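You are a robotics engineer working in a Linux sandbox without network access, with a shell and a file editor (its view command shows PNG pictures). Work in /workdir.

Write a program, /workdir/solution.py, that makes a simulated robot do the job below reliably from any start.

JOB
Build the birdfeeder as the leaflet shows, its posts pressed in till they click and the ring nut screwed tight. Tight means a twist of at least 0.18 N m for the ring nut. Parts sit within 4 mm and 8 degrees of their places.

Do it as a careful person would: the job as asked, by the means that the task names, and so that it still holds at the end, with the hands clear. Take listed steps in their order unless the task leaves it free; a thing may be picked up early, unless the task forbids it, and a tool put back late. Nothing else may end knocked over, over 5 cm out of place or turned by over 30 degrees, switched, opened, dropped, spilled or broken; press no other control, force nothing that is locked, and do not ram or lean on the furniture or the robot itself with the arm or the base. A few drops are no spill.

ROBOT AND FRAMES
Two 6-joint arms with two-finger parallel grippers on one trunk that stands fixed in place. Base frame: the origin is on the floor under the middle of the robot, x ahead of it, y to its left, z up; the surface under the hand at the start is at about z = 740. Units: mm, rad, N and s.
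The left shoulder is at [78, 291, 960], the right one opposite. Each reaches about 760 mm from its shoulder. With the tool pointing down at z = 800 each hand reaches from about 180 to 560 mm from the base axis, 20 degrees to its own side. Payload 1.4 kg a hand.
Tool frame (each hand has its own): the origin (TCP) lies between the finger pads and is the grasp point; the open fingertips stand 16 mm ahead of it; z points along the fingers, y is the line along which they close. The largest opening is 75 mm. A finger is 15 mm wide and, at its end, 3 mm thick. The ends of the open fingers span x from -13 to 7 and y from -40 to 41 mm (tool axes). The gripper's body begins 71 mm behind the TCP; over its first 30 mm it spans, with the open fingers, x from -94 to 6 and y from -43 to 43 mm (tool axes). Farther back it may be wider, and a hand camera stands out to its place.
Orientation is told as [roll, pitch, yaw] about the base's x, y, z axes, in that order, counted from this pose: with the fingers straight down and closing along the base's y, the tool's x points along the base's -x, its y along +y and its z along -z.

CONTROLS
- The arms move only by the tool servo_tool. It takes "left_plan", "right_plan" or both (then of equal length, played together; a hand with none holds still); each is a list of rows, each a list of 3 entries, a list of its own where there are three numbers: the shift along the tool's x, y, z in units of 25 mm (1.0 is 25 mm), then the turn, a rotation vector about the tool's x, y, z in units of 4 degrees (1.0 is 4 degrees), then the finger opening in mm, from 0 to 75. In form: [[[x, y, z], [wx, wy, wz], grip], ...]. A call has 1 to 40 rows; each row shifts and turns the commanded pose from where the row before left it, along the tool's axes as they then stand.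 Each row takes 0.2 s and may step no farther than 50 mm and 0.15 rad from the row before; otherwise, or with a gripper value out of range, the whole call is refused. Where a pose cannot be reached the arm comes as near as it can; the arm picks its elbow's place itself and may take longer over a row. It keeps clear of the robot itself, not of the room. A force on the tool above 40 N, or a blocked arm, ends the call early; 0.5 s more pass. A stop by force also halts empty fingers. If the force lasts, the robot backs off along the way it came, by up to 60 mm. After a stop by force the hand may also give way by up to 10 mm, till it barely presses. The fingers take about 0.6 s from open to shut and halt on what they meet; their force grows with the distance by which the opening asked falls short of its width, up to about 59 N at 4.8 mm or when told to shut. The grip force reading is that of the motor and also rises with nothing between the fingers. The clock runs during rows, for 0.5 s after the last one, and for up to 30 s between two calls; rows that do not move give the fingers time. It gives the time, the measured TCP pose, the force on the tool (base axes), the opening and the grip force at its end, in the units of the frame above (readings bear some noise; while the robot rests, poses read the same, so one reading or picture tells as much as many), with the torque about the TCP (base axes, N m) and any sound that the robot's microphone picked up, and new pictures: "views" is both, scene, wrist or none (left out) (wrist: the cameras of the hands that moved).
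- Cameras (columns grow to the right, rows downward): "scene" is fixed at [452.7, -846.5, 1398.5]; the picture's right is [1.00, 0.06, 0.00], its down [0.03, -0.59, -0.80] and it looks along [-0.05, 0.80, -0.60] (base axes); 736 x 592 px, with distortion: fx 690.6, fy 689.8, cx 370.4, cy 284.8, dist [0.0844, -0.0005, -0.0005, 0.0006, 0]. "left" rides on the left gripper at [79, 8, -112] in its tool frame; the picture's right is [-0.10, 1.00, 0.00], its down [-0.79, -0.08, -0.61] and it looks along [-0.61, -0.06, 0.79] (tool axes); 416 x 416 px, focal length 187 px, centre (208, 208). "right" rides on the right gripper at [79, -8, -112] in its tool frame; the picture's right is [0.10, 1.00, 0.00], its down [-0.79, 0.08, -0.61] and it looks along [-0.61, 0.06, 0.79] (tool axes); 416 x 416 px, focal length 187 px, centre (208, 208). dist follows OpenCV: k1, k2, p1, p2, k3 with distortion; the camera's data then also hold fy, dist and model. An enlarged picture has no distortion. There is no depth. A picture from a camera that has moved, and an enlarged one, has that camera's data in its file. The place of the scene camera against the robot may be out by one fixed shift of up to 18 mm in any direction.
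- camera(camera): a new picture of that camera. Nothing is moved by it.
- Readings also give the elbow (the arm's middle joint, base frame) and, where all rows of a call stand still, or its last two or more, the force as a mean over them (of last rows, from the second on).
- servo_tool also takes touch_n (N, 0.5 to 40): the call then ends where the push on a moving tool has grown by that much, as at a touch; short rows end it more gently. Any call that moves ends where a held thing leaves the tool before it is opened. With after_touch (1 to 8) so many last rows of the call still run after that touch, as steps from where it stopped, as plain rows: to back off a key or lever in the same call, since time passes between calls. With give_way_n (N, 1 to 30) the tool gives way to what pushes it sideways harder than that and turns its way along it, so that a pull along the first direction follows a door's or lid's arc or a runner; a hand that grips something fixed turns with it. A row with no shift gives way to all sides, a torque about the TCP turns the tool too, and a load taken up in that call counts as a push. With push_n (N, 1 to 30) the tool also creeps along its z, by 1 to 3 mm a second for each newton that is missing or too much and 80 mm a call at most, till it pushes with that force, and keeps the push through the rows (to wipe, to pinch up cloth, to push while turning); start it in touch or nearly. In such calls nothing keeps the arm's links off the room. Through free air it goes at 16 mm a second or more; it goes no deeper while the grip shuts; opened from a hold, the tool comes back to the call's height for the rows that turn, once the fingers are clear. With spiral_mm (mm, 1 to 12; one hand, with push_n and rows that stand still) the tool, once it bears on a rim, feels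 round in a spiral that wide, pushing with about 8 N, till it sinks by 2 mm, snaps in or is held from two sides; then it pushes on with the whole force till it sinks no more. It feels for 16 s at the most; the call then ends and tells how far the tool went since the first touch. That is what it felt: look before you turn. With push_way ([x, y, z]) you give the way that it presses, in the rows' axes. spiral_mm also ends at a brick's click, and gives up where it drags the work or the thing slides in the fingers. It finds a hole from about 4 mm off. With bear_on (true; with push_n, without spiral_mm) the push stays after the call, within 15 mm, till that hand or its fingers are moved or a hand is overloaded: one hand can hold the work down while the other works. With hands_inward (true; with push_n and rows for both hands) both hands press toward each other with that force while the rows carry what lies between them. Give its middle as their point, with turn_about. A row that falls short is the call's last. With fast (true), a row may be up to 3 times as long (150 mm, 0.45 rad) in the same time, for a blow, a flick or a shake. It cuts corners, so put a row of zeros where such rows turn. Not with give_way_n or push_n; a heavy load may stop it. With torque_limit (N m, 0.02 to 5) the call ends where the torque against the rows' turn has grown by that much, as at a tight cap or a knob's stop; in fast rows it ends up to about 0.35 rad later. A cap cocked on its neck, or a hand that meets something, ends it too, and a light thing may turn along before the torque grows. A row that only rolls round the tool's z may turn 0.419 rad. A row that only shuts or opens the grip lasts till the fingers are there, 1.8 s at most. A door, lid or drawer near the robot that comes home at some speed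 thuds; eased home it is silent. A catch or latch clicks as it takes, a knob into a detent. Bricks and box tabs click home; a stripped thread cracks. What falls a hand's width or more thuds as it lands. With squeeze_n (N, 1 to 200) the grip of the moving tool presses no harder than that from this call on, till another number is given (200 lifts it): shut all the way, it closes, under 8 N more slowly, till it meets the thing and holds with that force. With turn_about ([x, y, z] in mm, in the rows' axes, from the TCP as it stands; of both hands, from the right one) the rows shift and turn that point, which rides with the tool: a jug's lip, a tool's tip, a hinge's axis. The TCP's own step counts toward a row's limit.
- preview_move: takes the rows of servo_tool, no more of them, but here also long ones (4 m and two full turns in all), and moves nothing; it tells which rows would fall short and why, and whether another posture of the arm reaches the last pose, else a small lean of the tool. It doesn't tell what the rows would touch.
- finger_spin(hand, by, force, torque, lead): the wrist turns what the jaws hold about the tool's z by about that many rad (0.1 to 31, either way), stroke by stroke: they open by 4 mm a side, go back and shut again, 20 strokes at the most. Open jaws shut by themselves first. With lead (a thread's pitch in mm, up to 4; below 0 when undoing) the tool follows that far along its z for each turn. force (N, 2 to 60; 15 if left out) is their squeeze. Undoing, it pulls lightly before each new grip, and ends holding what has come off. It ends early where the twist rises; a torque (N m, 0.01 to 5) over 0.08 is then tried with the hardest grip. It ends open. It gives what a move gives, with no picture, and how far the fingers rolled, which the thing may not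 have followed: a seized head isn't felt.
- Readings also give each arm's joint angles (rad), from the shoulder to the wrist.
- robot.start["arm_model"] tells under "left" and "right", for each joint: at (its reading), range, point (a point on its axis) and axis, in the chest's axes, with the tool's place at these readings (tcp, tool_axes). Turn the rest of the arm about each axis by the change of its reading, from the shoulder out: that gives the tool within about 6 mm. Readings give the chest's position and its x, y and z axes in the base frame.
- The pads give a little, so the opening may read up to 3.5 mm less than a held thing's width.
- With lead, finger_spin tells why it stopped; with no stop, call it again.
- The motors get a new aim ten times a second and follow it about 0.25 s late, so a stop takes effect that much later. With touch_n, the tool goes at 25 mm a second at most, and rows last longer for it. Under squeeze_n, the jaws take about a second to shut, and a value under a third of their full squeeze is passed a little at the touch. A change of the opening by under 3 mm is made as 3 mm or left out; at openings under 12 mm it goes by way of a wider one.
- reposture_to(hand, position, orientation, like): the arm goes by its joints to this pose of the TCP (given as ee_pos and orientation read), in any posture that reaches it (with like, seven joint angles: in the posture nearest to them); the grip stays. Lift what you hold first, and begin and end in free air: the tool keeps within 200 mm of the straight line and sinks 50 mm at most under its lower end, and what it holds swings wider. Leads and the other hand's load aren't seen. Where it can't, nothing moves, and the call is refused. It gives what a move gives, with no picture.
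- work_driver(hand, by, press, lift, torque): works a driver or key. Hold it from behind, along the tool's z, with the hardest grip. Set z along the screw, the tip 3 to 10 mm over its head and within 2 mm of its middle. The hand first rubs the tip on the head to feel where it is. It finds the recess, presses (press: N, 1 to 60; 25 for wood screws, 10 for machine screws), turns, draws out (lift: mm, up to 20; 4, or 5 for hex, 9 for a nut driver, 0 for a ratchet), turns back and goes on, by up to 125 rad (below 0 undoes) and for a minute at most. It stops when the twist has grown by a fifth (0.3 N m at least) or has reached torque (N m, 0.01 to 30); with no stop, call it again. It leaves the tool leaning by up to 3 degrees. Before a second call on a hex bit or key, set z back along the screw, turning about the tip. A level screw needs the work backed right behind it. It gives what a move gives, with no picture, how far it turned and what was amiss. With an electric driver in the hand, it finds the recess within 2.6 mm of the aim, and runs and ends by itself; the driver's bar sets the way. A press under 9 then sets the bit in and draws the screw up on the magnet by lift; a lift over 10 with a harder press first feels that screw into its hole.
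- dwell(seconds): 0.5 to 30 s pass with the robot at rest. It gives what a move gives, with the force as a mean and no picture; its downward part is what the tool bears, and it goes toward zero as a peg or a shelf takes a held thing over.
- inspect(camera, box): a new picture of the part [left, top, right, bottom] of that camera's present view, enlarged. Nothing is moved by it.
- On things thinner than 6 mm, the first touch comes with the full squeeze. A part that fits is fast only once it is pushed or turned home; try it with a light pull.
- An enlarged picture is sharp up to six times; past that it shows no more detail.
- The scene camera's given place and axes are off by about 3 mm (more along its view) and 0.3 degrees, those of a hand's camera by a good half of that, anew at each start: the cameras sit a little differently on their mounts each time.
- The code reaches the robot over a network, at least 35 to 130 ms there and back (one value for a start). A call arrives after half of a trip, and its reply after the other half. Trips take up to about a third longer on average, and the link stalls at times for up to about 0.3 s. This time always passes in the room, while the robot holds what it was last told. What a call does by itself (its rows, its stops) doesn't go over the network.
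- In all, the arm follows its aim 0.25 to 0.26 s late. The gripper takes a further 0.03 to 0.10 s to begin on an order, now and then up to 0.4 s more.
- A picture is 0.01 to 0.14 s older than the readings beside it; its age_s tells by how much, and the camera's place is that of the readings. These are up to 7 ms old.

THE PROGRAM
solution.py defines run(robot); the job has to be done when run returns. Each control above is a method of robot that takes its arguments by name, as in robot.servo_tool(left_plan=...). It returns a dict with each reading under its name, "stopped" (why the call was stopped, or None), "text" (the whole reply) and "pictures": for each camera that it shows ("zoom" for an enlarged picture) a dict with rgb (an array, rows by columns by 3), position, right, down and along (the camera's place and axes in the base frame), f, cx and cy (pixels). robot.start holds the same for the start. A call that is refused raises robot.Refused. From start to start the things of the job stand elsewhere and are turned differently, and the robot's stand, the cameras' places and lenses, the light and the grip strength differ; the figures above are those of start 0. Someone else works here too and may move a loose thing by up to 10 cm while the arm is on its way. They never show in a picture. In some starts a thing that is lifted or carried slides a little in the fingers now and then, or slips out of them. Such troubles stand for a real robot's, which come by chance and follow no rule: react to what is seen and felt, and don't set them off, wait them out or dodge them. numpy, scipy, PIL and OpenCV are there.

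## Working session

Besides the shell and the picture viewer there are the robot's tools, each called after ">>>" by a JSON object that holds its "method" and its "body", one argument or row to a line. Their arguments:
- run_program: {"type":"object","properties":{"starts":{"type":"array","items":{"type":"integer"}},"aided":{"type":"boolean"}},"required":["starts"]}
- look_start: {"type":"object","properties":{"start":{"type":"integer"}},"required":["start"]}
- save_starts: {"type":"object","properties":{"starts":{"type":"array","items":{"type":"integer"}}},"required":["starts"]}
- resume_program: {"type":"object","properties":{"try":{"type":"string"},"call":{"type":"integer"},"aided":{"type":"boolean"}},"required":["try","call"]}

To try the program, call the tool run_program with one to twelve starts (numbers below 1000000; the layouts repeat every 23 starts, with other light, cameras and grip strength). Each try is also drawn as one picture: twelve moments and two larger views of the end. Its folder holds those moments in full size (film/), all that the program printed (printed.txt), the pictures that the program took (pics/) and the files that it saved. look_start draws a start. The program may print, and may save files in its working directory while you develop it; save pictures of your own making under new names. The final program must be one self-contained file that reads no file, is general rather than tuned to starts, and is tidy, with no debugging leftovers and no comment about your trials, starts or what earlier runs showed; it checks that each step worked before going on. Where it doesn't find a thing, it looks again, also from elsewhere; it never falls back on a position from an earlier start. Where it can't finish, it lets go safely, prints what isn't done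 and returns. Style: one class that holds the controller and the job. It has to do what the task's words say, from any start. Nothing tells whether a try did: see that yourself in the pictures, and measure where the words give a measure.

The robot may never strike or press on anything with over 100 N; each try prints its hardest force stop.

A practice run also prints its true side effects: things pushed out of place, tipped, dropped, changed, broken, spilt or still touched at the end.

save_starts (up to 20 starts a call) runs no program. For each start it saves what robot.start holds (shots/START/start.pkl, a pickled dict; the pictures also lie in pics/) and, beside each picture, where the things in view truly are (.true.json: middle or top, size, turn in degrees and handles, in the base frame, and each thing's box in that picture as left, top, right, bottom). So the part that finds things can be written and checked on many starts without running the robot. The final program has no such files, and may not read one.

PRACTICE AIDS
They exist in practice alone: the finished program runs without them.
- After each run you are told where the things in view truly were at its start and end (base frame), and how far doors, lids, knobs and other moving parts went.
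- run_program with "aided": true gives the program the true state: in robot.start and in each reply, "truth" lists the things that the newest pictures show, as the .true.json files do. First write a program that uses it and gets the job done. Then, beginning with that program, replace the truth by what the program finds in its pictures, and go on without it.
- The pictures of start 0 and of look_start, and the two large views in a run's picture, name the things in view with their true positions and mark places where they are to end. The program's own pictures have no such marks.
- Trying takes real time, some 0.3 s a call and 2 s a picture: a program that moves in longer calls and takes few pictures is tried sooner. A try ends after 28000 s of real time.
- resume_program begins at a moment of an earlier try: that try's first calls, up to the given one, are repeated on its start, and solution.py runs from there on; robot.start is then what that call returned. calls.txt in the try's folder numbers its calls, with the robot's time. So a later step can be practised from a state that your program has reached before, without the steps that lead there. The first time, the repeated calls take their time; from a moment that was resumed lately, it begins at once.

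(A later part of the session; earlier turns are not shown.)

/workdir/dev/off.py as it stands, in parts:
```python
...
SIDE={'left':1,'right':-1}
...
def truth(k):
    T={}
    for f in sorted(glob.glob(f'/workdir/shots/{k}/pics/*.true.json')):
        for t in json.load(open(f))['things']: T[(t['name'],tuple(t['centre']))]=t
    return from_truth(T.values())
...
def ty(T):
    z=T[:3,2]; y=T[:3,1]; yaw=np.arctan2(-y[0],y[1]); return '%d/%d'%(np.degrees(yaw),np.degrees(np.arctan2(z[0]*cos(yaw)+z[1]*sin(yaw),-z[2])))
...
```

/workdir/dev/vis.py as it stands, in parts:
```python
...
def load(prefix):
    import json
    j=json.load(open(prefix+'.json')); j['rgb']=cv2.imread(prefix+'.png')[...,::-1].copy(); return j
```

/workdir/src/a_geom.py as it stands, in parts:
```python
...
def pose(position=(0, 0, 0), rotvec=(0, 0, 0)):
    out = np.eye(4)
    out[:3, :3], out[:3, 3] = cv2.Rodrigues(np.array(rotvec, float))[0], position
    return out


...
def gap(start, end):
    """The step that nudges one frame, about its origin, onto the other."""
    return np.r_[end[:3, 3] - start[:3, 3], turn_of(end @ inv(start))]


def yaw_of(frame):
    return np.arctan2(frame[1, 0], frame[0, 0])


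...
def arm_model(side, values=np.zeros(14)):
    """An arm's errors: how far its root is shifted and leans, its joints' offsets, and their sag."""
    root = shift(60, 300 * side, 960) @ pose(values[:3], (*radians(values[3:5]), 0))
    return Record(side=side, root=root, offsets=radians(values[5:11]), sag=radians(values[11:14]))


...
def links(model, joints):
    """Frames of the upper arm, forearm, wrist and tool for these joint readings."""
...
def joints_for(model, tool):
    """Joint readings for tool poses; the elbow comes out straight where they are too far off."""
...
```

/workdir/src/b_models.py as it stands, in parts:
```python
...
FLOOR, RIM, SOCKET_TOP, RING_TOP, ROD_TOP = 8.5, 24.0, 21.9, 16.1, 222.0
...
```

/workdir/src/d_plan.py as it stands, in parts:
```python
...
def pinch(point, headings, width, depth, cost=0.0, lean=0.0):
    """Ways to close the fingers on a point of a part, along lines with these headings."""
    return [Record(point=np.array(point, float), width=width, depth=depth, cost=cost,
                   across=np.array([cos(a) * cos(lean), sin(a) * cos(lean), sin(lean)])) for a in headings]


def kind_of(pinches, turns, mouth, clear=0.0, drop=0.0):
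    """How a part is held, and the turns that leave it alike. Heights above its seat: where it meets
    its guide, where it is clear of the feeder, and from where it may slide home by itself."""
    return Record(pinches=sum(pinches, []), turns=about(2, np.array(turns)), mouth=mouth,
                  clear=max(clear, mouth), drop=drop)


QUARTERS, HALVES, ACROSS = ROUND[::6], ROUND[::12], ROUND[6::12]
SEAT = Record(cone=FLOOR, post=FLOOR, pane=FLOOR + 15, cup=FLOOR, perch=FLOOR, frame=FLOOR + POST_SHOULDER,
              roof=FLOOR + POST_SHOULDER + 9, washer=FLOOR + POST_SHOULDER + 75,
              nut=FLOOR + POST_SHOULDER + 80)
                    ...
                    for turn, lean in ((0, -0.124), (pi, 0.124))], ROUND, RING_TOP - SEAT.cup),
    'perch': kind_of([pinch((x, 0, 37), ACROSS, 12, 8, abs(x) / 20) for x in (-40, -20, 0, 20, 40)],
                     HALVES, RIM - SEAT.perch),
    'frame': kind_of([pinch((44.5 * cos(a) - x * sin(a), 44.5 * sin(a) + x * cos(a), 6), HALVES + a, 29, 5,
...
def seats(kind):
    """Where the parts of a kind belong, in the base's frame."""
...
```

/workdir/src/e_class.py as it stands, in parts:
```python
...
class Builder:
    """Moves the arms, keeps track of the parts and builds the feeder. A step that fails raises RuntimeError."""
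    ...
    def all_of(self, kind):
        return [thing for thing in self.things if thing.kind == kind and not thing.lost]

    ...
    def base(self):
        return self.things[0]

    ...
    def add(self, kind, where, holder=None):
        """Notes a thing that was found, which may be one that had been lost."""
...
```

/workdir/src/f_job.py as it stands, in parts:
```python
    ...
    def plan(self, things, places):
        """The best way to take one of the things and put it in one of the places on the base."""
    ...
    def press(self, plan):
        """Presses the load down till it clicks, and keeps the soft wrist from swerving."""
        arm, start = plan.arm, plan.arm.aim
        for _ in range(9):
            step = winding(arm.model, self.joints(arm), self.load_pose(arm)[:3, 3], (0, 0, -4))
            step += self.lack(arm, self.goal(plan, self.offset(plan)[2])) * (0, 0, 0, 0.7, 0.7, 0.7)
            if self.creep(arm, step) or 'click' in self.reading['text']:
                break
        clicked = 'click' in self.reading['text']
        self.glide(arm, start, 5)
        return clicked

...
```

View /tmp/m.png

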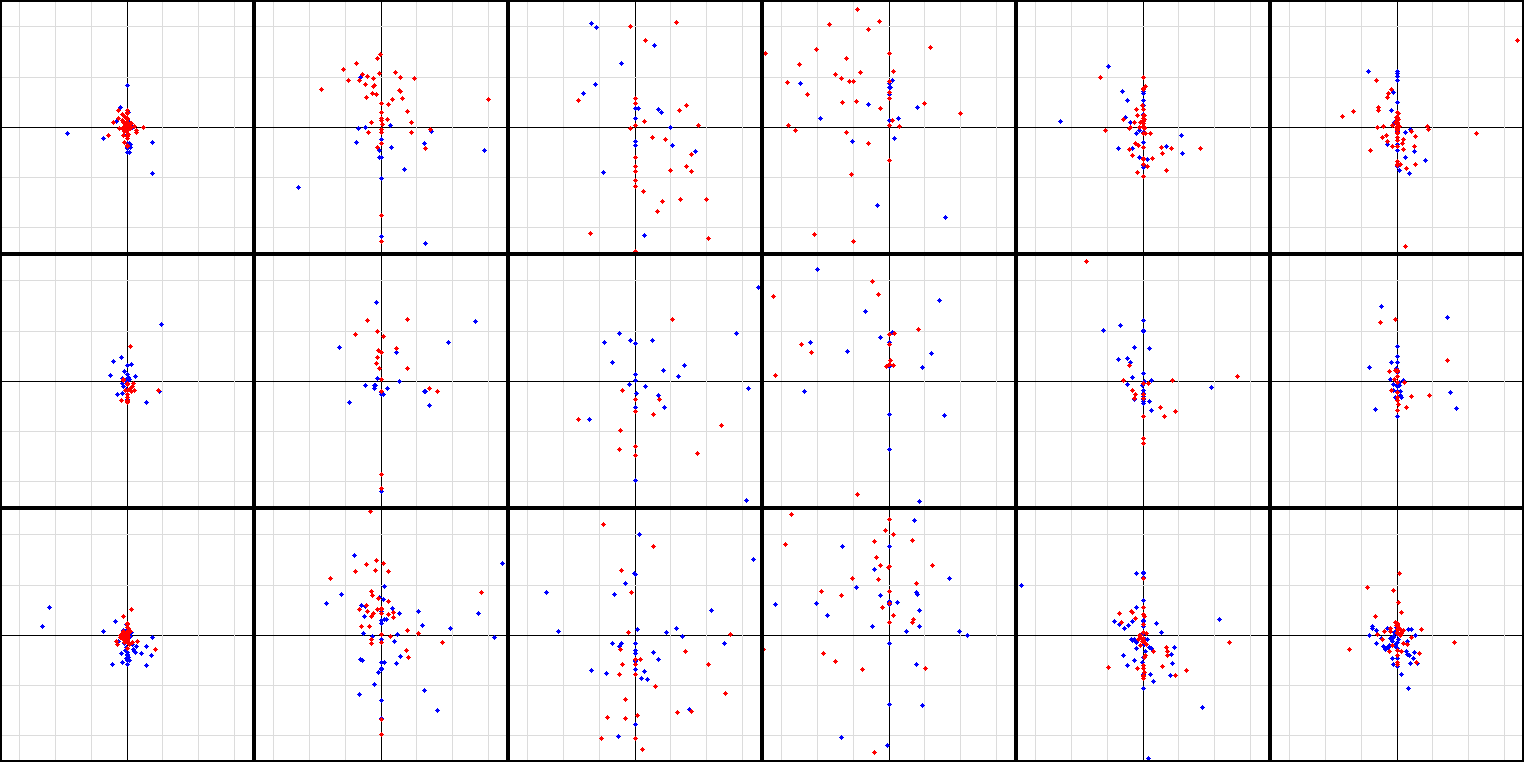

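```bash
cd /workdir; cat > /tmp/hy.py <<'EOF'
exec(open('/workdir/dev/off.py').read())
np.set_printoptions(precision=0,suppress=True,linewidth=170,formatter={'float':lambda x:'%5.0f'%x})
M=pickle.load(open(f'runs/020_start0/moves.pkl','rb')); h='right'; m0=arm_model(-1)
L=[m for m in M if h+'_plan' in m['k'] and 288<=m['n']<=330 or m['n']==286]
def jac(q):
    f=lambda q: links(m0,q)[3]
    return np.array([gap(f(q),f(q+1e-5*e))/1e-5 for e in np.eye(6)]).T
print(L[0]['r']['right_joint angles'])
for a,b in zip(L,L[1:]):
    qa,qb=(np.delete(m['r'][h+'_joint angles'],2) for m in (a,b)); ca,cb=(joints_for(m0,m['aims'][1]) for m in (a,b))
    r=b['r']; tq=jac(qb).T@np.r_[r[h+'_contact_force'],np.array(r[h+'_torque'])*1000]/100
    print(b['n'],len(b['k'][h+'_plan']),'cmd',(cb-ca)*1e3,'got',(qb-qa)*1e3,'tq',tq[:4])
EOF
python3 /tmp/hy.py
```

```text
[1.079, 0.925, 0.0, 0.955, 0.852, 2.257, 1.014]
291 3 cmd [    3     9    11    -6     8    22] got [    1     5    -7     3     7     2] tq [   -9     7    16    14]
292 3 cmd [    1     1     3    -6     6    -4] got [    0    -7    26   -21     1     0] tq [    7     1   -12   -13]
293 3 cmd [   -1    -9    19   -17    -2    -7] got [    0     0   -11     7     0   -11] tq [    1     7     4     1]
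294 3 cmd [   -1    -0   -13    12    -4    -5] got [    0     2    -5     5     0     0] tq [   -7    13    16    11]
295 7 cmd [    0    -0    -3     5    -2     7] got [    0     0    14   -12     9    -5] tq [   11   -40   -31   -11]
296 3 cmd [    0     5    30   -36     0     0] got [    0     5   -37    28    -5     4] tq [   11    -0    -4    -4]
299 3 cmd [   -1     3   -53    53    -5     0] got [   -3    -3    25   -10    -5     7] tq [   11   -13   -20   -14]
300 3 cmd [   -5   -10    33   -20    -4     9] got [   -5    -4     2    -6    -6     7] tq [   -2    11    13     8]
301 3 cmd [   -1    -4     2    -8     0     1] got [    3    -5    10    -6     0     0] tq [    4     2    -3    -4]
302 3 cmd [    3    -0    -0    -3     6    -6] got [    0     4   -21     3     2    -2] tq [   -4    11    17    13]
303 3 cmd [   -0     7   -16    10     5    -4] got [    0     0    19     0     5    -5] tq [  -10     8    15    12]
304 5 cmd [    0     1    10     2     5    -2] got [    2     1     6    -7     7    -6] tq [    7   -35   -25    -7]
305 4 cmd [    0     4    22   -26     0     0] got [   -2     9   -39    24    -8     7] tq [   10     1    -9   -10]
308 3 cmd [   -0     2   -52    46   -11     4] got [    2    -7    18    -1     1     2] tq [    7    -8   -17   -15]
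309 3 cmd [    1   -17    37   -23    -0     2] got [   -2   -12    17   -21     0    -2] tq [   -7     6    12    10]
310 3 cmd [   -1    -4     8   -15     0     2] got [   -2     0     7    -9    -1     0] tq [    4     2    -1    -2]
311 7 cmd [   -1     7    -6     3    -1     2] got [    2    -7    35   -35     3    -3] tq [   10   -46   -34   -11]
312 4 cmd [    0     6    28   -33     0     0] got [    0    14   -51    49    -2     7] tq [   -1    11    12     7]
315 3 cmd [    1     5   -61    64     1    -4] got [    2     0    -8     5     0     0] tq [    3   -11   -13    -8]
316 3 cmd [    2    -6    14   -11     0    -3] got [    0     0    14    -3     0    -2] tq [    6    -9   -17   -14]
317 3 cmd [   -1    -2    13    -9     0    -3] got [   -2     0     1    -9    -1    -7] tq [   13    -1   -14   -15]
318 3 cmd [   -1    -5     6   -12    -1    -5] got [    2    -2     2    -2     1     0] tq [   10    -6   -15   -12]
319 3 cmd [    1    -2     0     1     2     5] got [    0    -5     7    -1     0     0] tq [    6    -1   -14   -14]
320 7 cmd [   -1     1    -4     4     0     5] got [   -2    -2    21   -23     2     5] tq [   16   -29   -27   -13]
321 3 cmd [    0     5    28   -34     0     0] got [    2     5   -42    36     0     0] tq [  -12    13    21    15]
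324 3 cmd [    1     6   -53    55    -1    -1] got [    0     6     9     0    -2     0] tq [    2    -6    -8    -5]
325 3 cmd [    1     0    20   -13    -2    -0] got [    0     0     0    -1     0     0] tq [   -2     6    10     8]
326 3 cmd [    0    -2     3    -9    -2    -0] got [    0     0    -4     0    -1     0] tq [   -2    10    16    13]
327 3 cmd [    0    -1     1    -5    -0     0] got [    0     3    -3    -2     0     0] tq [   -5     7    14    12]
328 3 cmd [    1    -4    10   -10     0    -1] got [    0    -9    28   -24    -4    -5] tq [    8    -4   -15   -14]
329 5 cmd [   -0    -7    15   -10    -2    -3] got [    0    -1    28   -30     2    -2] tq [    5    -5   -10    -7]
330 2 cmd [    0     4    21   -25     0     0] got [    2    17    -5    -5     3     2] tq [   -5    -4    15    18]
```

```bash
cd /workdir; python3 - <<'EOF'
def sub(f,a,b,n=1):
    s=open(f).read(); assert s.count(a)>=1,(f,a); open(f,'w').write(s.replace(a,b))
sub('src/d_plan.py',"""    'perch': kind_of([pinch((x, 0, 37), ACROSS, 12, 8, abs(x) / 20) for x in (-40, -20, 0, 20, 40)],
                     HALVES, RIM - SEAT.perch),""","""    'perch': kind_of([pinch((x, 0, 37), ACROSS, 12, 8, abs(x) / 20 + 12 * abs(sin(2 * lean)), lean)
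                      for x in (-40, -20, 0, 20, 40) for lean in radians([0, 20, -20, 35, -35])],
                     HALVES, RIM - SEAT.perch),""")
sub('src/f_job.py',"'click' in self.reading['text']:","self.reading.get('heard'):")
sub('src/f_job.py',"clicked = 'click' in self.reading['text']","clicked = bool(self.reading.get('heard'))")
EOF
cat > dev/feas.py <<'EOF'
exec(open('/workdir/dev/off.py').read())
exec(open('/workdir/src/e_class.py').read()+open('/workdir/src/f_job.py').read())
def make(k):
    b=Builder.__new__(Builder); b.things=[]; b.random=np.random.default_rng(0)
    b.arms=[Record(name=n,side=s,model=arm_model(s),plain=arm_model(s),load=None) for n,s in SIDE.items()]
    for kind,T in sorted(truth(k),key=lambda x:x[0]!='base'):
        if kind not in('post','pane'): b.add(kind,T)
    return b
if __name__=='__main__':
  for k in map(int,sys.argv[1:]):
    b=make(k); out=[]; t0=time.time()
    for kind in ('cone','post','pane','cup','perch','frame','roof','washer'):
        free=sorted(seats(kind),key=lambda s:-(b.base.pose@s)[0,3]); o=kind+':'
        while free:
            loose=[t for t in b.all_of(kind) if t.holder is not b.base]
            if not loose: o+=' unknown'; break
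            try:
                p=b.plan(loose,free[:1]); t=p.thing; o+=' %s%s(%.0f)'%(p.arm.name[0],ty(t.pose@p.grip).split('/')[1],p.value)+('^%d'%p.release if p.release else '')
            except RuntimeError: t=loose[0]; o+=' FAIL%s'%[l.pose[:2,3].round().tolist() for l in loose]
            t.pose,t.holder=b.base.pose@free.pop(0),b.base
        out.append(o)
    print(k,b.base.pose[:2,3],int(np.degrees(yaw_of(b.base.pose))),' | '.join(out),'%.0fs'%(time.time()-t0),flush=True)
EOF
export OMP_NUM_THREADS=1; (python3 dev/feas.py 0 1 2 3 4 5 > /tmp/f1 & python3 dev/feas.py 6 7 8 9 10 11 > /tmp/f2; wait); cat /tmp/f1 /tmp/f2 | cut -c1-420
```

```text
0 [435. 100.] -90 cone: l-24(6)^54 | post: r35(13) l65(12) r35(13) r35(13) | pane: l54(11)^12 l54(11)^12 r45(11)^12 r45(10)^25 | cup: FAIL[[609.0, 178.0], [259.0, 202.0]] FAIL[[259.0, 202.0]] | perch: l24(13) l24(13) r45(11) r12(6) | frame: l-11(11) | roof: l24(13) | washer: l11(10) 3s
1 [513.  71.] -102 cone: l54(4)^82 | post: l65(8) r45(13) r65(12) r35(13) | pane: FAIL[[471.0, -183.0], [471.0, -307.0], [523.0, -183.0], [523.0, -307.0]] l65(8)^25 r45(8)^12 r45(5)^38 | cup: FAIL[[318.0, 60.0], [390.0, 266.0]] FAIL[[390.0, 266.0]] | perch: r54(10) l24(13) r24(13) r12(4) | frame: l45(10) | roof: l35(13) | washer: l24(10) 2s
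2 [464. 138.] 79 cone: l-24(5)^54 | post: l45(9) r45(13) r78(9) r35(13) | pane: r65(10)^12 l65(10)^12 l54(11)^12 r54(11)^12 | cup: FAIL[[233.0, 116.0], [408.0, 349.0]] FAIL[[408.0, 349.0]] | perch: r54(8) l24(13) l24(13) r25(5) | frame: l-11(10) | roof: l35(13) | washer: l24(10) 3s
3 [440.   4.] 178 cone: l54(4)^82 | post: l78(9) r35(13) r11(14) r35(13) | pane: l54(11)^12 r45(11)^12 r35(10)^25 r45(11)^12 | cup: FAIL[[609.0, -74.0], [298.0, 194.0]] FAIL[[298.0, 194.0]] | perch: r35(11) r35(12) r24(13) r12(6) | frame: l45(9) | roof: l35(13) | washer: l24(10) 3s
4 [453. 140.] -83 cone: l-24(6)^54 | post: r54(12) l45(13) r35(13) r45(13) | pane: l54(11)^12 l54(11)^12 l65(10)^12 l54(11)^12 | cup: FAIL[[187.0, 223.0], [233.0, 65.0]] FAIL[[233.0, 65.0]] | perch: l24(13) r24(13) l24(13) r24(13) | frame: l-11(10) | roof: l35(13) | washer: l11(10) 4s
5 [430.  62.] 95 cone: l54(4)^82 | post: r35(13) r55(8) r35(13) r35(13) | pane: l54(11)^12 l54(11)^12 r45(8)^25 r35(9)^38 | cup: FAIL[[643.0, -36.0], [463.0, 251.0]] FAIL[[463.0, 251.0]] | perch: l24(13) r24(13) l45(11) r12(6) | frame: l45(10) | roof: l45(12) | washer: l24(10) 3s
6 [479. -10.] 91 cone: l55(4)^82 | post: r35(13) r54(8) r35(13) r35(13) | pane: l65(10)^12 r45(11)^12 r35(9)^25 r45(11)^12 | cup: FAIL[[554.0, 166.0], [244.0, 68.0]] FAIL[[244.0, 68.0]] | perch: r54(6) r24(13) r45(11) r0(6) | frame: l45(10) | roof: l35(13) | washer: r24(10) 3s
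7 [350.  23.] -91 cone: l-24(6)^54 | post: r11(12) r11(14) r11(14) r35(13) | pane: l54(11)^12 l54(11)^12 r45(11)^12 r45(11)^12 | cup: FAIL[[569.0, -94.0], [354.0, 199.0]] FAIL[[354.0, 199.0]] | perch: l24(13) r24(13) r24(13) r45(11) | frame: l45(10) | roof: l24(13) | washer: l11(10) 4s
8 [450.  31.] -98 cone: l54(4)^82 | post: l78(8) r35(13) r35(13) r35(13) | pane: l65(10)^12 l65(8)^25 r35(9)^25 r35(7)^25 | cup: FAIL[[271.0, 173.0], [358.0, 204.0]] FAIL[[358.0, 204.0]] | perch: r45(11) l24(13) r24(13) r24(13) | frame: l-11(11) | roof: l35(13) | washer: l24(10) 4s
9 [418. -60.] 175 cone: r-24(4)^54 | post: r11(13) r11(14) r11(14) r35(13) | pane: r35(10)^25 r35(10)^25 r35(10)^25 r24(10)^38 | cup: FAIL[[286.0, 180.0], [577.0, 127.0]] FAIL[[577.0, 127.0]] | perch: r24(13) r24(13) r24(13) r45(11) | frame: r45(10) | roof: l35(13) | washer: r12(10) 3s
10 [364.  47.] -92 cone: l-24(5)^54 | post: l65(12) r11(14) r11(14) r35(13) | pane: l54(11)^12 l45(10)^25 r35(9)^38 r24(10)^38 | cup: FAIL[[608.0, 107.0], [595.0, -9.0]] FAIL[[595.0, -9.0]] | perch: r24(13) r35(12) r24(13) r45(11) | frame: l45(10) | roof: l35(13) | washer: l11(10) 3s
11 [415.   9.] -89 cone: l54(4)^82 | post: r11(14) r24(11) r35(13) r11(14) | pane: l54(11)^12 l54(11)^12 r45(11)^12 r45(10)^12 | cup: FAIL[[281.0, 177.0], [590.0, 200.0]] FAIL[[590.0, 200.0]] | perch: l24(13) r24(13) r24(13) r24(13) | frame: l45(9) | roof: l35(13) | washer: r24(10) 4s
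```

```bash
cd /workdir && ls && wc -l src/*.py dev/*.py && cat build.sh && cat src/a_geom.py
```

```text
__pycache__
build.sh
dev
mont.py
pics
resume.txt
runs
shots
solution.py
src
start0
   186 src/a_geom.py
   251 src/b_models.py
   289 src/c_vision.py
   177 src/d_plan.py
   341 src/e_class.py
   186 src/f_job.py
    22 dev/feas.py
    17 dev/k0.py
    42 dev/kin.py
    77 dev/lib0.py
    87 dev/models.py
   101 dev/off.py
   103 dev/tail.py
   152 dev/vis.py
    29 dev/x_collect.py
    13 dev/x_hyst.py
    21 dev/x_ins.py
    16 dev/x_job.py
     7 dev/x_post.py
    17 dev/x_stiff.py
     7 dev/x_survey.py
  2141 total
#!/bin/bash
# build.sh [experiment]  -> solution.py
cd /workdir
if [ -z "$1" ]; then cat src/[a-z]_*.py > solution.py; else cat src/[a-z]_*.py dev/tail.py dev/x_$1.py > solution.py; fi
python3 -m py_compile solution.py && wc -l solution.py
"""Builds the birdfeeder with two soft arms, guided by the cameras on the hands.

Poses are 4 x 4 matrices (or stacks of them) in mm. A part's own frame has its origin in the
middle of its foot and its z pointing up, as the part stands in the finished feeder.
"""
from itertools import product
from types import SimpleNamespace as Record

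import cv2
import numpy as np
from numpy import cos, pi, radians, sin
from numpy.linalg import inv, norm
from scipy.ndimage import binary_fill_holes
from scipy.optimize import least_squares
from scipy.sparse.csgraph import dijkstra
from scipy.spatial.distance import cdist
from scipy.spatial.transform import Rotation

TABLE = 740.0


# ---------------------------------------------------------------- poses

def shift(x=0.0, y=0.0, z=0.0):
    x, y, z = np.broadcast_arrays(x, y, z)
    out = np.tile(np.eye(4), x.shape + (1, 1))
    out[..., :3, 3] = np.stack([x, y, z], -1)
    return out


def about(axis, angle):
    out = np.tile(np.eye(4), np.shape(angle) + (1, 1))
    i, j = (axis + 1) % 3, (axis + 2) % 3
    out[..., i, i] = out[..., j, j] = cos(angle)
    out[..., j, i], out[..., i, j] = sin(angle), -sin(angle)
    return out


def pose(position=(0, 0, 0), rotvec=(0, 0, 0)):
    out = np.eye(4)
    out[:3, :3], out[:3, 3] = cv2.Rodrigues(np.array(rotvec, float))[0], position
    return out


def turn_of(frame):
    return Rotation.from_matrix(frame[..., :3, :3]).as_rotvec()


def carry(frame, points):
    return np.asarray(points, float) @ frame[..., :3, :3].swapaxes(-1, -2) + (
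        frame[..., None, :3, 3] if frame.ndim > 2 else frame[:3, 3])


def nudged(frame, step, pivot):
    """The frame shifted by step[:3] and turned about the pivot by step[3:], in the outer axes."""
    return pose(pivot + step[:3], step[3:]) @ shift(*-pivot) @ frame


def gap(start, end):
    """The step that nudges one frame, about its origin, onto the other."""
    return np.r_[end[:3, 3] - start[:3, 3], turn_of(end @ inv(start))]


def yaw_of(frame):
    return np.arctan2(frame[1, 0], frame[0, 0])


def unit(vectors):
    return vectors / np.maximum(norm(vectors, axis=-1, keepdims=True), 1e-9)


def pointing(yaw, tilt):
    """The tool with its fingers swung up from straight down by tilt, toward the heading yaw."""
    return about(2, yaw) @ about(1, pi - tilt)


def read_pose(reply, hand):
    turn = Rotation.from_euler('xyz', reply[hand + '_orientation'])
    return pose(reply[hand + '_ee_pos'], turn.as_rotvec()) @ about(1, pi)


def camera_pose(picture):
    axes = Rotation.from_matrix(np.array([picture[key] for key in ('right', 'down', 'along')]).T)
    return pose(picture['position'], axes.as_rotvec())


# ---------------------------------------------------------------- arms

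LOW = np.array([-2.583, -1.536, 0.4, -1.536, 0.035, -2.059])
HIGH = np.array([3.019, 2.059, 3.054, 1.536, 3.107, 2.059])
WRIST = np.array([-44, 0, -166.3])
UPPER_ARM, FOREARM, FOREARM_ANGLE = 264, np.hypot(245, 60), np.arctan2(60, 245)
LEVERS = np.array([650, 650, 480, 280, 210, 150])
SOFTNESS = np.array([3.5, 2.7, 2.7, 50, 45, 45]) * 1e-6


def arm_model(side, values=np.zeros(14)):
    """An arm's errors: how far its root is shifted and leans, its joints' offsets, and their sag."""
    root = shift(60, 300 * side, 960) @ pose(values[:3], (*radians(values[3:5]), 0))
    return Record(side=side, root=root, offsets=radians(values[5:11]), sag=radians(values[11:14]))


def bending(model, joints):
    """How far the joints truly stand from their readings."""
    upper, fore, hand = np.moveaxis(np.cumsum(joints[..., 1:4], -1), -1, 0)
    at_wrist = 1.7 * sin(hand) - 0.4 * cos(hand)
    at_elbow = at_wrist + 4.4 * sin(fore) - 1.1 * cos(fore)
    out = np.zeros_like(joints) + model.offsets
    out[..., 1:4] += model.sag * np.stack([at_elbow + 7.9 * sin(upper), at_elbow, at_wrist], -1)
    return out


def links(model, joints):
    """Frames of the upper arm, forearm, wrist and tool for these joint readings."""
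    side, q = model.side, np.moveaxis(joints + bending(model, joints), -1, 0)
    upper = model.root @ about(2, -side * q[0]) @ shift(20) @ about(1, q[1])
    fore = upper @ shift(z=UPPER_ARM) @ about(1, q[2] - pi / 2)
    wrist = fore @ shift(245, 0, 60) @ about(1, q[3] - pi / 2)
    tool = (wrist @ shift(z=-74) @ about(0, side * (q[4] - pi / 2)) @ about(2, side * q[5])
            @ about(1, pi) @ shift(*-WRIST))
    return upper, fore, wrist, tool


def joints_for(model, tool):
    """Joint readings for tool poses; the elbow comes out straight where they are too far off."""
    side, tool = model.side, inv(model.root) @ tool
    x, y, z = np.moveaxis((tool @ shift(*WRIST))[..., :3, 3], -1, 0)
    heading = np.arctan2(y, x)
    m = about(2, -heading) @ tool @ about(1, pi)
    pitch = np.arctan2(m[..., 0, 2], m[..., 2, 2])
    out, up = np.hypot(x, y) - 20 + 74 * sin(pitch), z + 74 * cos(pitch)
    bend = np.arccos(np.clip((out ** 2 + up ** 2 - UPPER_ARM ** 2 - FOREARM ** 2)
                             / (2 * UPPER_ARM * FOREARM), -1, 1))
    shoulder = np.arctan2(out, up) - np.arctan2(FOREARM * sin(bend), UPPER_ARM + FOREARM * cos(bend))
    elbow = bend + FOREARM_ANGLE
    true = np.stack([-side * heading, shoulder, elbow, pitch + pi - shoulder - elbow,
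                     pi / 2 - side * np.arcsin(np.clip(m[..., 1, 2], -1, 1)),
                     side * np.arctan2(m[..., 1, 0], m[..., 1, 1])], -1)
    return true - bending(model, true - bending(model, true))


def winding(model, joints, point, force):
    """How far past these readings the soft joints must be aimed to exert the force at a point."""
    local = carry(inv(links(model, joints)[3]), [point])
    levers = (carry(links(model, joints + 1e-4 * np.eye(6))[3], local)[:, 0] - point) / 1e-4
    return SOFTNESS * (levers @ force)


def leeway(joints):
    return np.minimum(joints - LOW, HIGH - joints).min(-1)


def balls_along(start, end, radius, pitch):
    """Rows of x, y, z and radius."""
    count = int(np.ceil(norm(np.subtract(end, start)) / pitch)) + 1
    return np.c_[np.linspace(start, end, count), np.full(count, radius)]


FINGER = np.vstack([
    balls_along((back + r, r, z), (7 - r, r, z), r, max(5, 1.5 * r))
    for z, back, r in ((14.5, -7, 1.5), (10, -11, 2), (4, -16, 2.7), (-3, -22, 3.4), (-11, -29, 4.3),
                       (-20, -37, 6), (-31, -48, 8.5), (-44, -66, 11), (-55, -94, 12))])
PALM = np.vstack([balls_along((-85, y, -74), (-5, y, -74), 14, 16) for y in (-34, -17, 0, 17, 34)]
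                 + [balls_along((-44, 0, -105), (-44, 0, -165), 33, 20),
                    balls_along((-80, 0, -100), (-80, 0, -100), 20, 20),
                    balls_along((-10, 0, -122), (70, 0, -122), 11, 10)])
ARM = (balls_along((0, 0, 170), (0, 0, 264), 55, 50),
       np.vstack([balls_along((0, 0, 0), (60, 0, 60), 58, 45), balls_along((100, 0, 60), (245, 0, 60), 46, 36)]),
       np.vstack([balls_along((45, 0, -74), (75, 0, -74), 48, 30), balls_along((0, 0, 0), (30, 0, -35), 44, 30)]))


def hand_balls(side, opening):
    finger = FINGER + (0, opening / 2, 0, 0)
    return np.vstack([finger, finger * (1, -1, 1, 1), PALM, [(86, 8 * side, -121, 21)]])


def placed_balls(frames, balls):
    radii = np.broadcast_to(balls[:, 3:], frames.shape[:-2] + (len(balls), 1))
    return np.concatenate([carry(frames, balls[:, :3]), radii], -1)


def arm_balls(model, joints, tool_balls):
    return np.concatenate([placed_balls(frames, balls) for frames, balls
                           in zip(links(model, joints), ARM + (tool_balls,))], -2)
```

```bash
cd /workdir && cat src/b_models.py
```

```text
# ---------------------------------------------------------------- shapes

SIGNS = (-1, 1)
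CORNERS = list(product(SIGNS, SIGNS))


def line(start, end, count, radius=0.0, core=0.0):
    """Samples of a sharp edge or, given a radius, of a bar that is rounded about a square core."""
    start, end = np.array(start, float), np.array(end, float)
    return [('edges', (*point, *unit(end - start), radius, core))
            for point in np.linspace(start, end, count + 2)[1:-1]]


def circle(x, y, z, r, count):
    return [('edges', (x + r * cos(a), y + r * sin(a), z, -sin(a), cos(a), 0, 0, 0))
            for a in np.arange(count) * 2 * pi / count]


def square(x, y, z, half, count):
    return sum((line((x - half, y + k * half, z), (x + half, y + k * half, z), count)
                + line((x + k * half, y - half, z), (x + k * half, y + half, z), count)
                for k in SIGNS), [])


def risers(x, y, foot, top, half_x, half_y, count):
    return sum((line((x + i * half_x, y + j * half_y, foot), (x + i * half_x, y + j * half_y, top), count)
                for i, j in CORNERS), [])


def block(x, y, foot, top, half_x, half_y):
    return [('blocks', (x, y, (foot + top) / 2, half_x, half_y, (top - foot) / 2))]


def lathe(x, y, foot, top, foot_r, top_r, count=0):
    """A solid of revolution, with so many samples on each side of its outline."""
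    slope = (top_r - foot_r) / (top - foot)
    return [('lathes', (x, y, foot, top, foot_r, slope))] + [
        ('flanks', (x, y, z, foot_r + slope * (z - foot), slope, k))
        for z in np.linspace(foot, top, count + 2)[1:-1] for k in SIGNS]


def shape_of(*pieces):
    """Collects edges for fitting pictures and solids for hiding and for collisions."""
    rows = sum(pieces, [])
    shape = Record(**{name: np.array([row for kind, row in rows if kind == name], float).reshape(-1, width)
                      for name, width in (('edges', 8), ('flanks', 6), ('blocks', 6), ('lathes', 6))})
    bounds = [(b[:3], b[3:]) for b in shape.blocks]
    for x, y, foot, top, r, slope in shape.lathes:
        r = max(r, r + slope * (top - foot))
        bounds.append((np.array([x, y, (foot + top) / 2]), np.array([r, r, (top - foot) / 2])))
    shape.low = np.min([middle - half for middle, half in bounds], 0)
    shape.high = np.max([middle + half for middle, half in bounds], 0)
    shape.middle = (shape.low + shape.high) / 2
    return shape


def joined(shape, *others):
    """One shape made of this one and of others, given as (shape, pose), that stand square on it."""
    pieces = []
    for part, where in ((shape, np.eye(4)),) + others:
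        turn = where[:3, :3]
        pieces += [('edges', (*carry(where, e[:3]), *turn @ e[3:6], *e[6:])) for e in part.edges]
        pieces += [('flanks', (*carry(where, f[:3]), *f[3:])) for f in part.flanks]
        pieces += [('blocks', (*carry(where, b[:3]), *np.abs(turn) @ b[3:])) for b in part.blocks]
        pieces += [('lathes', (*carry(where, c[:3]), c[3] + where[2, 3], *c[4:])) for c in part.lathes]
    return shape_of(pieces)


def hulls(shape):
    """Corner points of each of the shape's solids."""
    angles = np.arange(12) * pi / 6
    return [b[:3] + b[3:] * list(product(SIGNS, repeat=3)) for b in shape.blocks] + [
        np.vstack([np.c_[x + radius * cos(angles), y + radius * sin(angles), np.full(12, z)]
                   for z, radius in ((foot, r), (top, r + slope * (top - foot)))])
        for x, y, foot, top, r, slope in shape.lathes]


def balls_of(shape):
    """Balls that cover the shape, for when it is carried."""
    pitch = np.clip(np.prod(np.sort(shape.high - shape.low)[1:]) ** 0.5 / 7, 9, 24)
    counts = np.ceil((shape.high - shape.low) / pitch).astype(int)
    cell = (shape.high - shape.low) / counts
    points = shape.low + cell * (np.indices(counts).reshape(3, -1).T + 0.5)
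    points = points[distance(shape, points) < 0.45 * pitch]
    return np.c_[points, np.full(len(points), 0.6 * cell.max())]


def distance(shape, points):
    """Signed distance from points in the shape's frame to its solids."""
    def outside(parts):
        return norm(np.maximum(parts, 0), axis=-1) + np.minimum(parts.max(-1), 0)

    p = points[:, None]
    x, y, foot, top, r, slope = shape.lathes.T
    wall = (np.hypot(p[..., 0] - x, p[..., 1] - y) - r
            - slope * (np.clip(p[..., 2], foot, top) - foot)) / np.hypot(1, slope)
    ends = np.maximum(foot - p[..., 2], p[..., 2] - top)
    return np.c_[outside(np.abs(p - shape.blocks[:, :3]) - shape.blocks[:, 3:]),
                 outside(np.stack([wall, ends], -1))].min(1)


FLOOR, RIM, SOCKET_TOP, RING_TOP, ROD_TOP = 8.5, 24.0, 21.9, 16.1, 222.0
POST_SHOULDER, POST_TOP, PANE_TOP = 125.7, 136.0, 108.0


def base_shape():
    pieces = [square(0, 0, RIM, 115, 36), square(0, 0, RIM, 99, 30), square(0, 0, 0.8, 115, 12),
              risers(0, 0, 0, RIM, 115, 115, 4), block(0, 0, 0, FLOOR, 115, 115),
              lathe(0, 0, FLOOR, 180, 2.95, 2.95, 28), lathe(0, 0, 180, ROD_TOP, 2.95, 2.95, 24),
              circle(0, 0, ROD_TOP, 2.7, 8)]
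    for k in SIGNS:
        pieces += [block(107 * k, 0, 0, RIM, 8, 115), block(0, 107 * k, 0, RIM, 115, 8),
                   circle(79 * k, -79, RING_TOP, 21.4, 24), circle(79 * k, -79, RING_TOP, 18.4, 24),
                   circle(79 * k, -79, FLOOR, 21.4, 12), lathe(79 * k, -79, FLOOR, RING_TOP, 21.4, 21.4)]
    for i, j in CORNERS:
        x, y = 45 * i, 45 * j
        pieces += [square(x, y, SOCKET_TOP, 13.4, 7), square(x, y, SOCKET_TOP, 9.4, 5),
                   square(x, y, FLOOR, 13.4, 4), risers(x, y, FLOOR, SOCKET_TOP, 13.4, 13.4, 3),
                   block(x, y, 0, SOCKET_TOP, 13.4, 13.4),
                   circle(35 * i, 107 * j, RIM, 3.3, 8), circle(107 * j, 35 * i, RIM, 3.3, 8)]
    return shape_of(*pieces)


def post_shape(half=8.9, groove=2.16):
    pieces = [risers(0, 0, 1, POST_SHOULDER, half, half, 24), square(0, 0, 0, half, 5),
              risers(0, 0, 15, POST_SHOULDER, groove, half, 14),
              risers(0, 0, 15, POST_SHOULDER, half, groove, 14), block(0, 0, 0, POST_SHOULDER, half, half),
              lathe(0, 0, POST_SHOULDER, POST_TOP, 5, 5, 3), circle(0, 0, POST_TOP, 4.5, 16)]
    for i, j in CORNERS:
        corner = (i * half, j * half, POST_SHOULDER)
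        pieces += [line((i * groove, j * half, POST_SHOULDER), corner, 3),
                   line((i * half, j * groove, POST_SHOULDER), corner, 3)]
    return shape_of(*pieces)


def pane_shape(half=39.5, thick=1.45):
    return shape_of(block(0, 0, 0, PANE_TOP, half, thick), risers(0, 0, 0, PANE_TOP, half, thick, 22),
                    *(line((-half, k * thick, z), (half, k * thick, z), 18)
                      for k in SIGNS for z in (0, PANE_TOP)))


def perch_shape(half=52, thick=6, edge=4.5, bar=37, leg=3.0):
    core, end = thick - edge, half - thick
    pieces = [block(0, 0, bar - thick, bar + thick, end, core), block(0, 0, bar - core, bar + core, end, thick),
              block(0, 0, bar - 4.3, bar + 4.3, half - 2, 4.3), line((-end, 0, bar), (end, 0, bar), 30, edge, core)]
    for k in SIGNS:
        pieces += [lathe(35 * k, 0, 0, bar - thick, leg, leg, 9), circle(35 * k, 0, 0, leg, 10),
                   line((k * end, -core, bar), (k * end, core, bar), 3, edge, core),
                   line((k * end, 0, bar - core), (k * end, 0, bar + core), 3, edge, core)]
    return shape_of(*pieces)


def frame_shape(outer=59, inner=30.1, top=12):
    middle, half = (outer + inner) / 2, (outer - inner) / 2
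    return shape_of(risers(0, 0, 0, top, outer, outer, 3),
                    *(square(0, 0, z, outer, 24) + square(0, 0, z, inner, 12) for z in (0.3, top)),
                    *(block(k * middle, 0, 0, top, half, outer) + block(0, k * middle, 0, top, outer, half)
                      for k in SIGNS),
                    *(circle(45 * i, 45 * j, top, 5.5, 14) for i, j in CORNERS))


def roof_shape(half=85, brim=3, eaves=8, knob=14.5, neck=46, top=66):
    steps = [(z, half + (knob - half) * (z - eaves) / (neck - eaves)) for z in (eaves, 20, 33)]
    return shape_of(square(0, 0, brim, half, 30), square(0, 0, eaves, half, 30),
                    *(block(0, 0, brim, z, a, a) for z, a in steps), lathe(0, 0, eaves, neck, half, knob),
                    lathe(0, 0, neck, top, knob, knob, 8), circle(0, 0, top, knob, 30),
                    circle(0, 0, top, 3.5, 16), circle(0, 0, neck, knob, 12))


def cup_shape(foot=16.1, rim=20, inner=17.9, top=25.9):
    return shape_of(circle(0, 0, top, rim, 40), circle(0, 0, top, inner, 30), circle(0, 0, 0, foot, 30),
                    lathe(0, 0, 0, top, foot, rim, 8))


def nut_shape(barrel=8.7, length=13.8, eye=27.8, ring=11.3, wire=3.1):
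    pieces = [lathe(0, 0, 0, length, barrel, barrel, 9), lathe(0, 0, length, length + 3, barrel, barrel - 3, 1),
              circle(0, 0, 0, barrel, 28), circle(0, 0, length, barrel, 12), circle(0, 0, 0, 3, 10)]
    for a in np.arange(32) * pi / 16:
        x, z = ring * cos(a), eye + ring * sin(a)
        pieces += [[('edges', (x, 0, z, -sin(a), 0, cos(a), wire, 0))]]
    for a in np.arange(12) * pi / 6:
        z = eye + ring * sin(a)
        pieces += [block(ring * cos(a), 0, z - 2, z + 2, 2, wire - 0.5)]
    return shape_of(*pieces)


def rack_shape(near=-233, far=26, half=135, top=18):
    corners = [(near, -half), (far, -half), (far, half), (near, half)]
    return shape_of(block((near + far) / 2, 0, 0, top, (far - near) / 2, half),
                    *(circle(x, y, top, 3.3, 6) for x in (-211, -161) for y in (-105, -35, 35, 105)),
                    *(line((*corners[k - 1], z), (*corners[k], z), 30) for k in range(4) for z in (0.5, top)))


def fingers_shape(opening):
    pieces = [block(-44, 0, -86, -62, 50, 46)]
    for k in SIGNS:
        tip, heel, root, crest, knee, top = ((x, k * (opening / 2 + y), z) for x, y, z in (
            (5.7, 0.2, 14.6), (-7.3, 0.2, 14.6), (-44.4, 2, -28.1),
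            (5.7, 2.9, 13.6), (5.6, 7.6, -12.1), (5.6, 23.7, -50.1)))
        pieces += [line(tip, heel, 6), line(heel, root, 20), line(crest, knee, 14), line(knee, top, 20),
                   line(tip, (*crest[:2], tip[2]), 3)]
    return shape_of(*pieces)


SHAPES = {
    'base': base_shape(), 'rack': rack_shape(), 'post': post_shape(), 'pane': pane_shape(),
    'perch': perch_shape(), 'frame': frame_shape(), 'roof': roof_shape(), 'nut': nut_shape(), 'cup': cup_shape(),
    'cone': shape_of(circle(0, 0, 0, 30, 40), circle(0, 0, 2.85, 30, 40), circle(0, 0, 42, 9, 24),
                     circle(0, 0, 42, 3.66, 16), lathe(0, 0, 0, 2.85, 30, 30),
                     lathe(0, 0, 2.85, 26, 30, 9, 10), lathe(0, 0, 26, 42, 9, 9, 8)),
    'washer': shape_of(circle(0, 0, 5, 13, 40), circle(0, 0, 0, 13, 40), circle(0, 0, 5, 3.54, 20),
                       lathe(0, 0, 0, 5, 13, 13, 2)),
}
CHEST = shape_of(block(10, 0, 850, 920, 115, 400), block(0, 0, 0, 850, 70, 70),
                 *(lathe(60, 300 * k, 900, 1000, 75, 75) for k in SIGNS))
UNSEEN = {'base': shape_of(block(560, 0, TABLE, TABLE + ROD_TOP, 280, 280)),
          'rack': shape_of(block(550, 0, TABLE, TABLE + POST_TOP, 300, 700))}
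RACK_PLACES = {'post': [shift(0, y, 4) for y in (105, 35, -35, -105)],
               'pane': [shift(x, y, 4) @ about(2, pi / 2) for x in (-109, -57) for y in (62, -62)]}



FULL_RACK = joined(SHAPES['rack'], *((SHAPES[kind], place) for kind in RACK_PLACES for place in RACK_PLACES[kind]))

COUNTS = {'base': 1, 'rack': 1, 'roof': 1, 'frame': 1, 'cone': 1, 'cup': 2, 'perch': 4, 'washer': 1, 'nut': 1}
SOLIDS = {kind: hulls(shape) for kind, shape in SHAPES.items()}
SOLIDS['perch'] = SOLIDS['perch'][:3]
SOLIDS['rack'] = hulls(FULL_RACK)[1:]


def yaws(span, pitch):
    return about(2, radians(np.arange(0, span, pitch)))


def attitudes(kind):
    """The ways in which a loose thing may rest on the table, each with the turns that differ."""
    if kind == 'nut':
        rests = [shift(z=z) @ about(0, lean) @ about(2, roll) @ shift(z=-18) for z, lean, roll
                 in ((8.7, pi / 2, -0.5), (8.7, pi / 2, 0), (8.7, pi / 2, 0.5), (12.4, 1.36, pi / 2))]
        return [yaws(360, 15) @ rest for rest in rests] + [yaws(180, 30)]
    if kind == 'perch':
        return [yaws(180, 10)] + [yaws(180, 10) @ shift(z=6) @ about(0, 1.49 * k) @ shift(z=-37) for k in SIGNS]
    if kind == 'rack':
        return [about(2, radians(np.arange(-30, 31, 6)))]
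    return [yaws(90, 9) if kind in ('base', 'roof', 'frame') else yaws(1, 1)]


def within_reach(point):
    return 150 < point[0] < 800 and abs(point[1]) < 650
```

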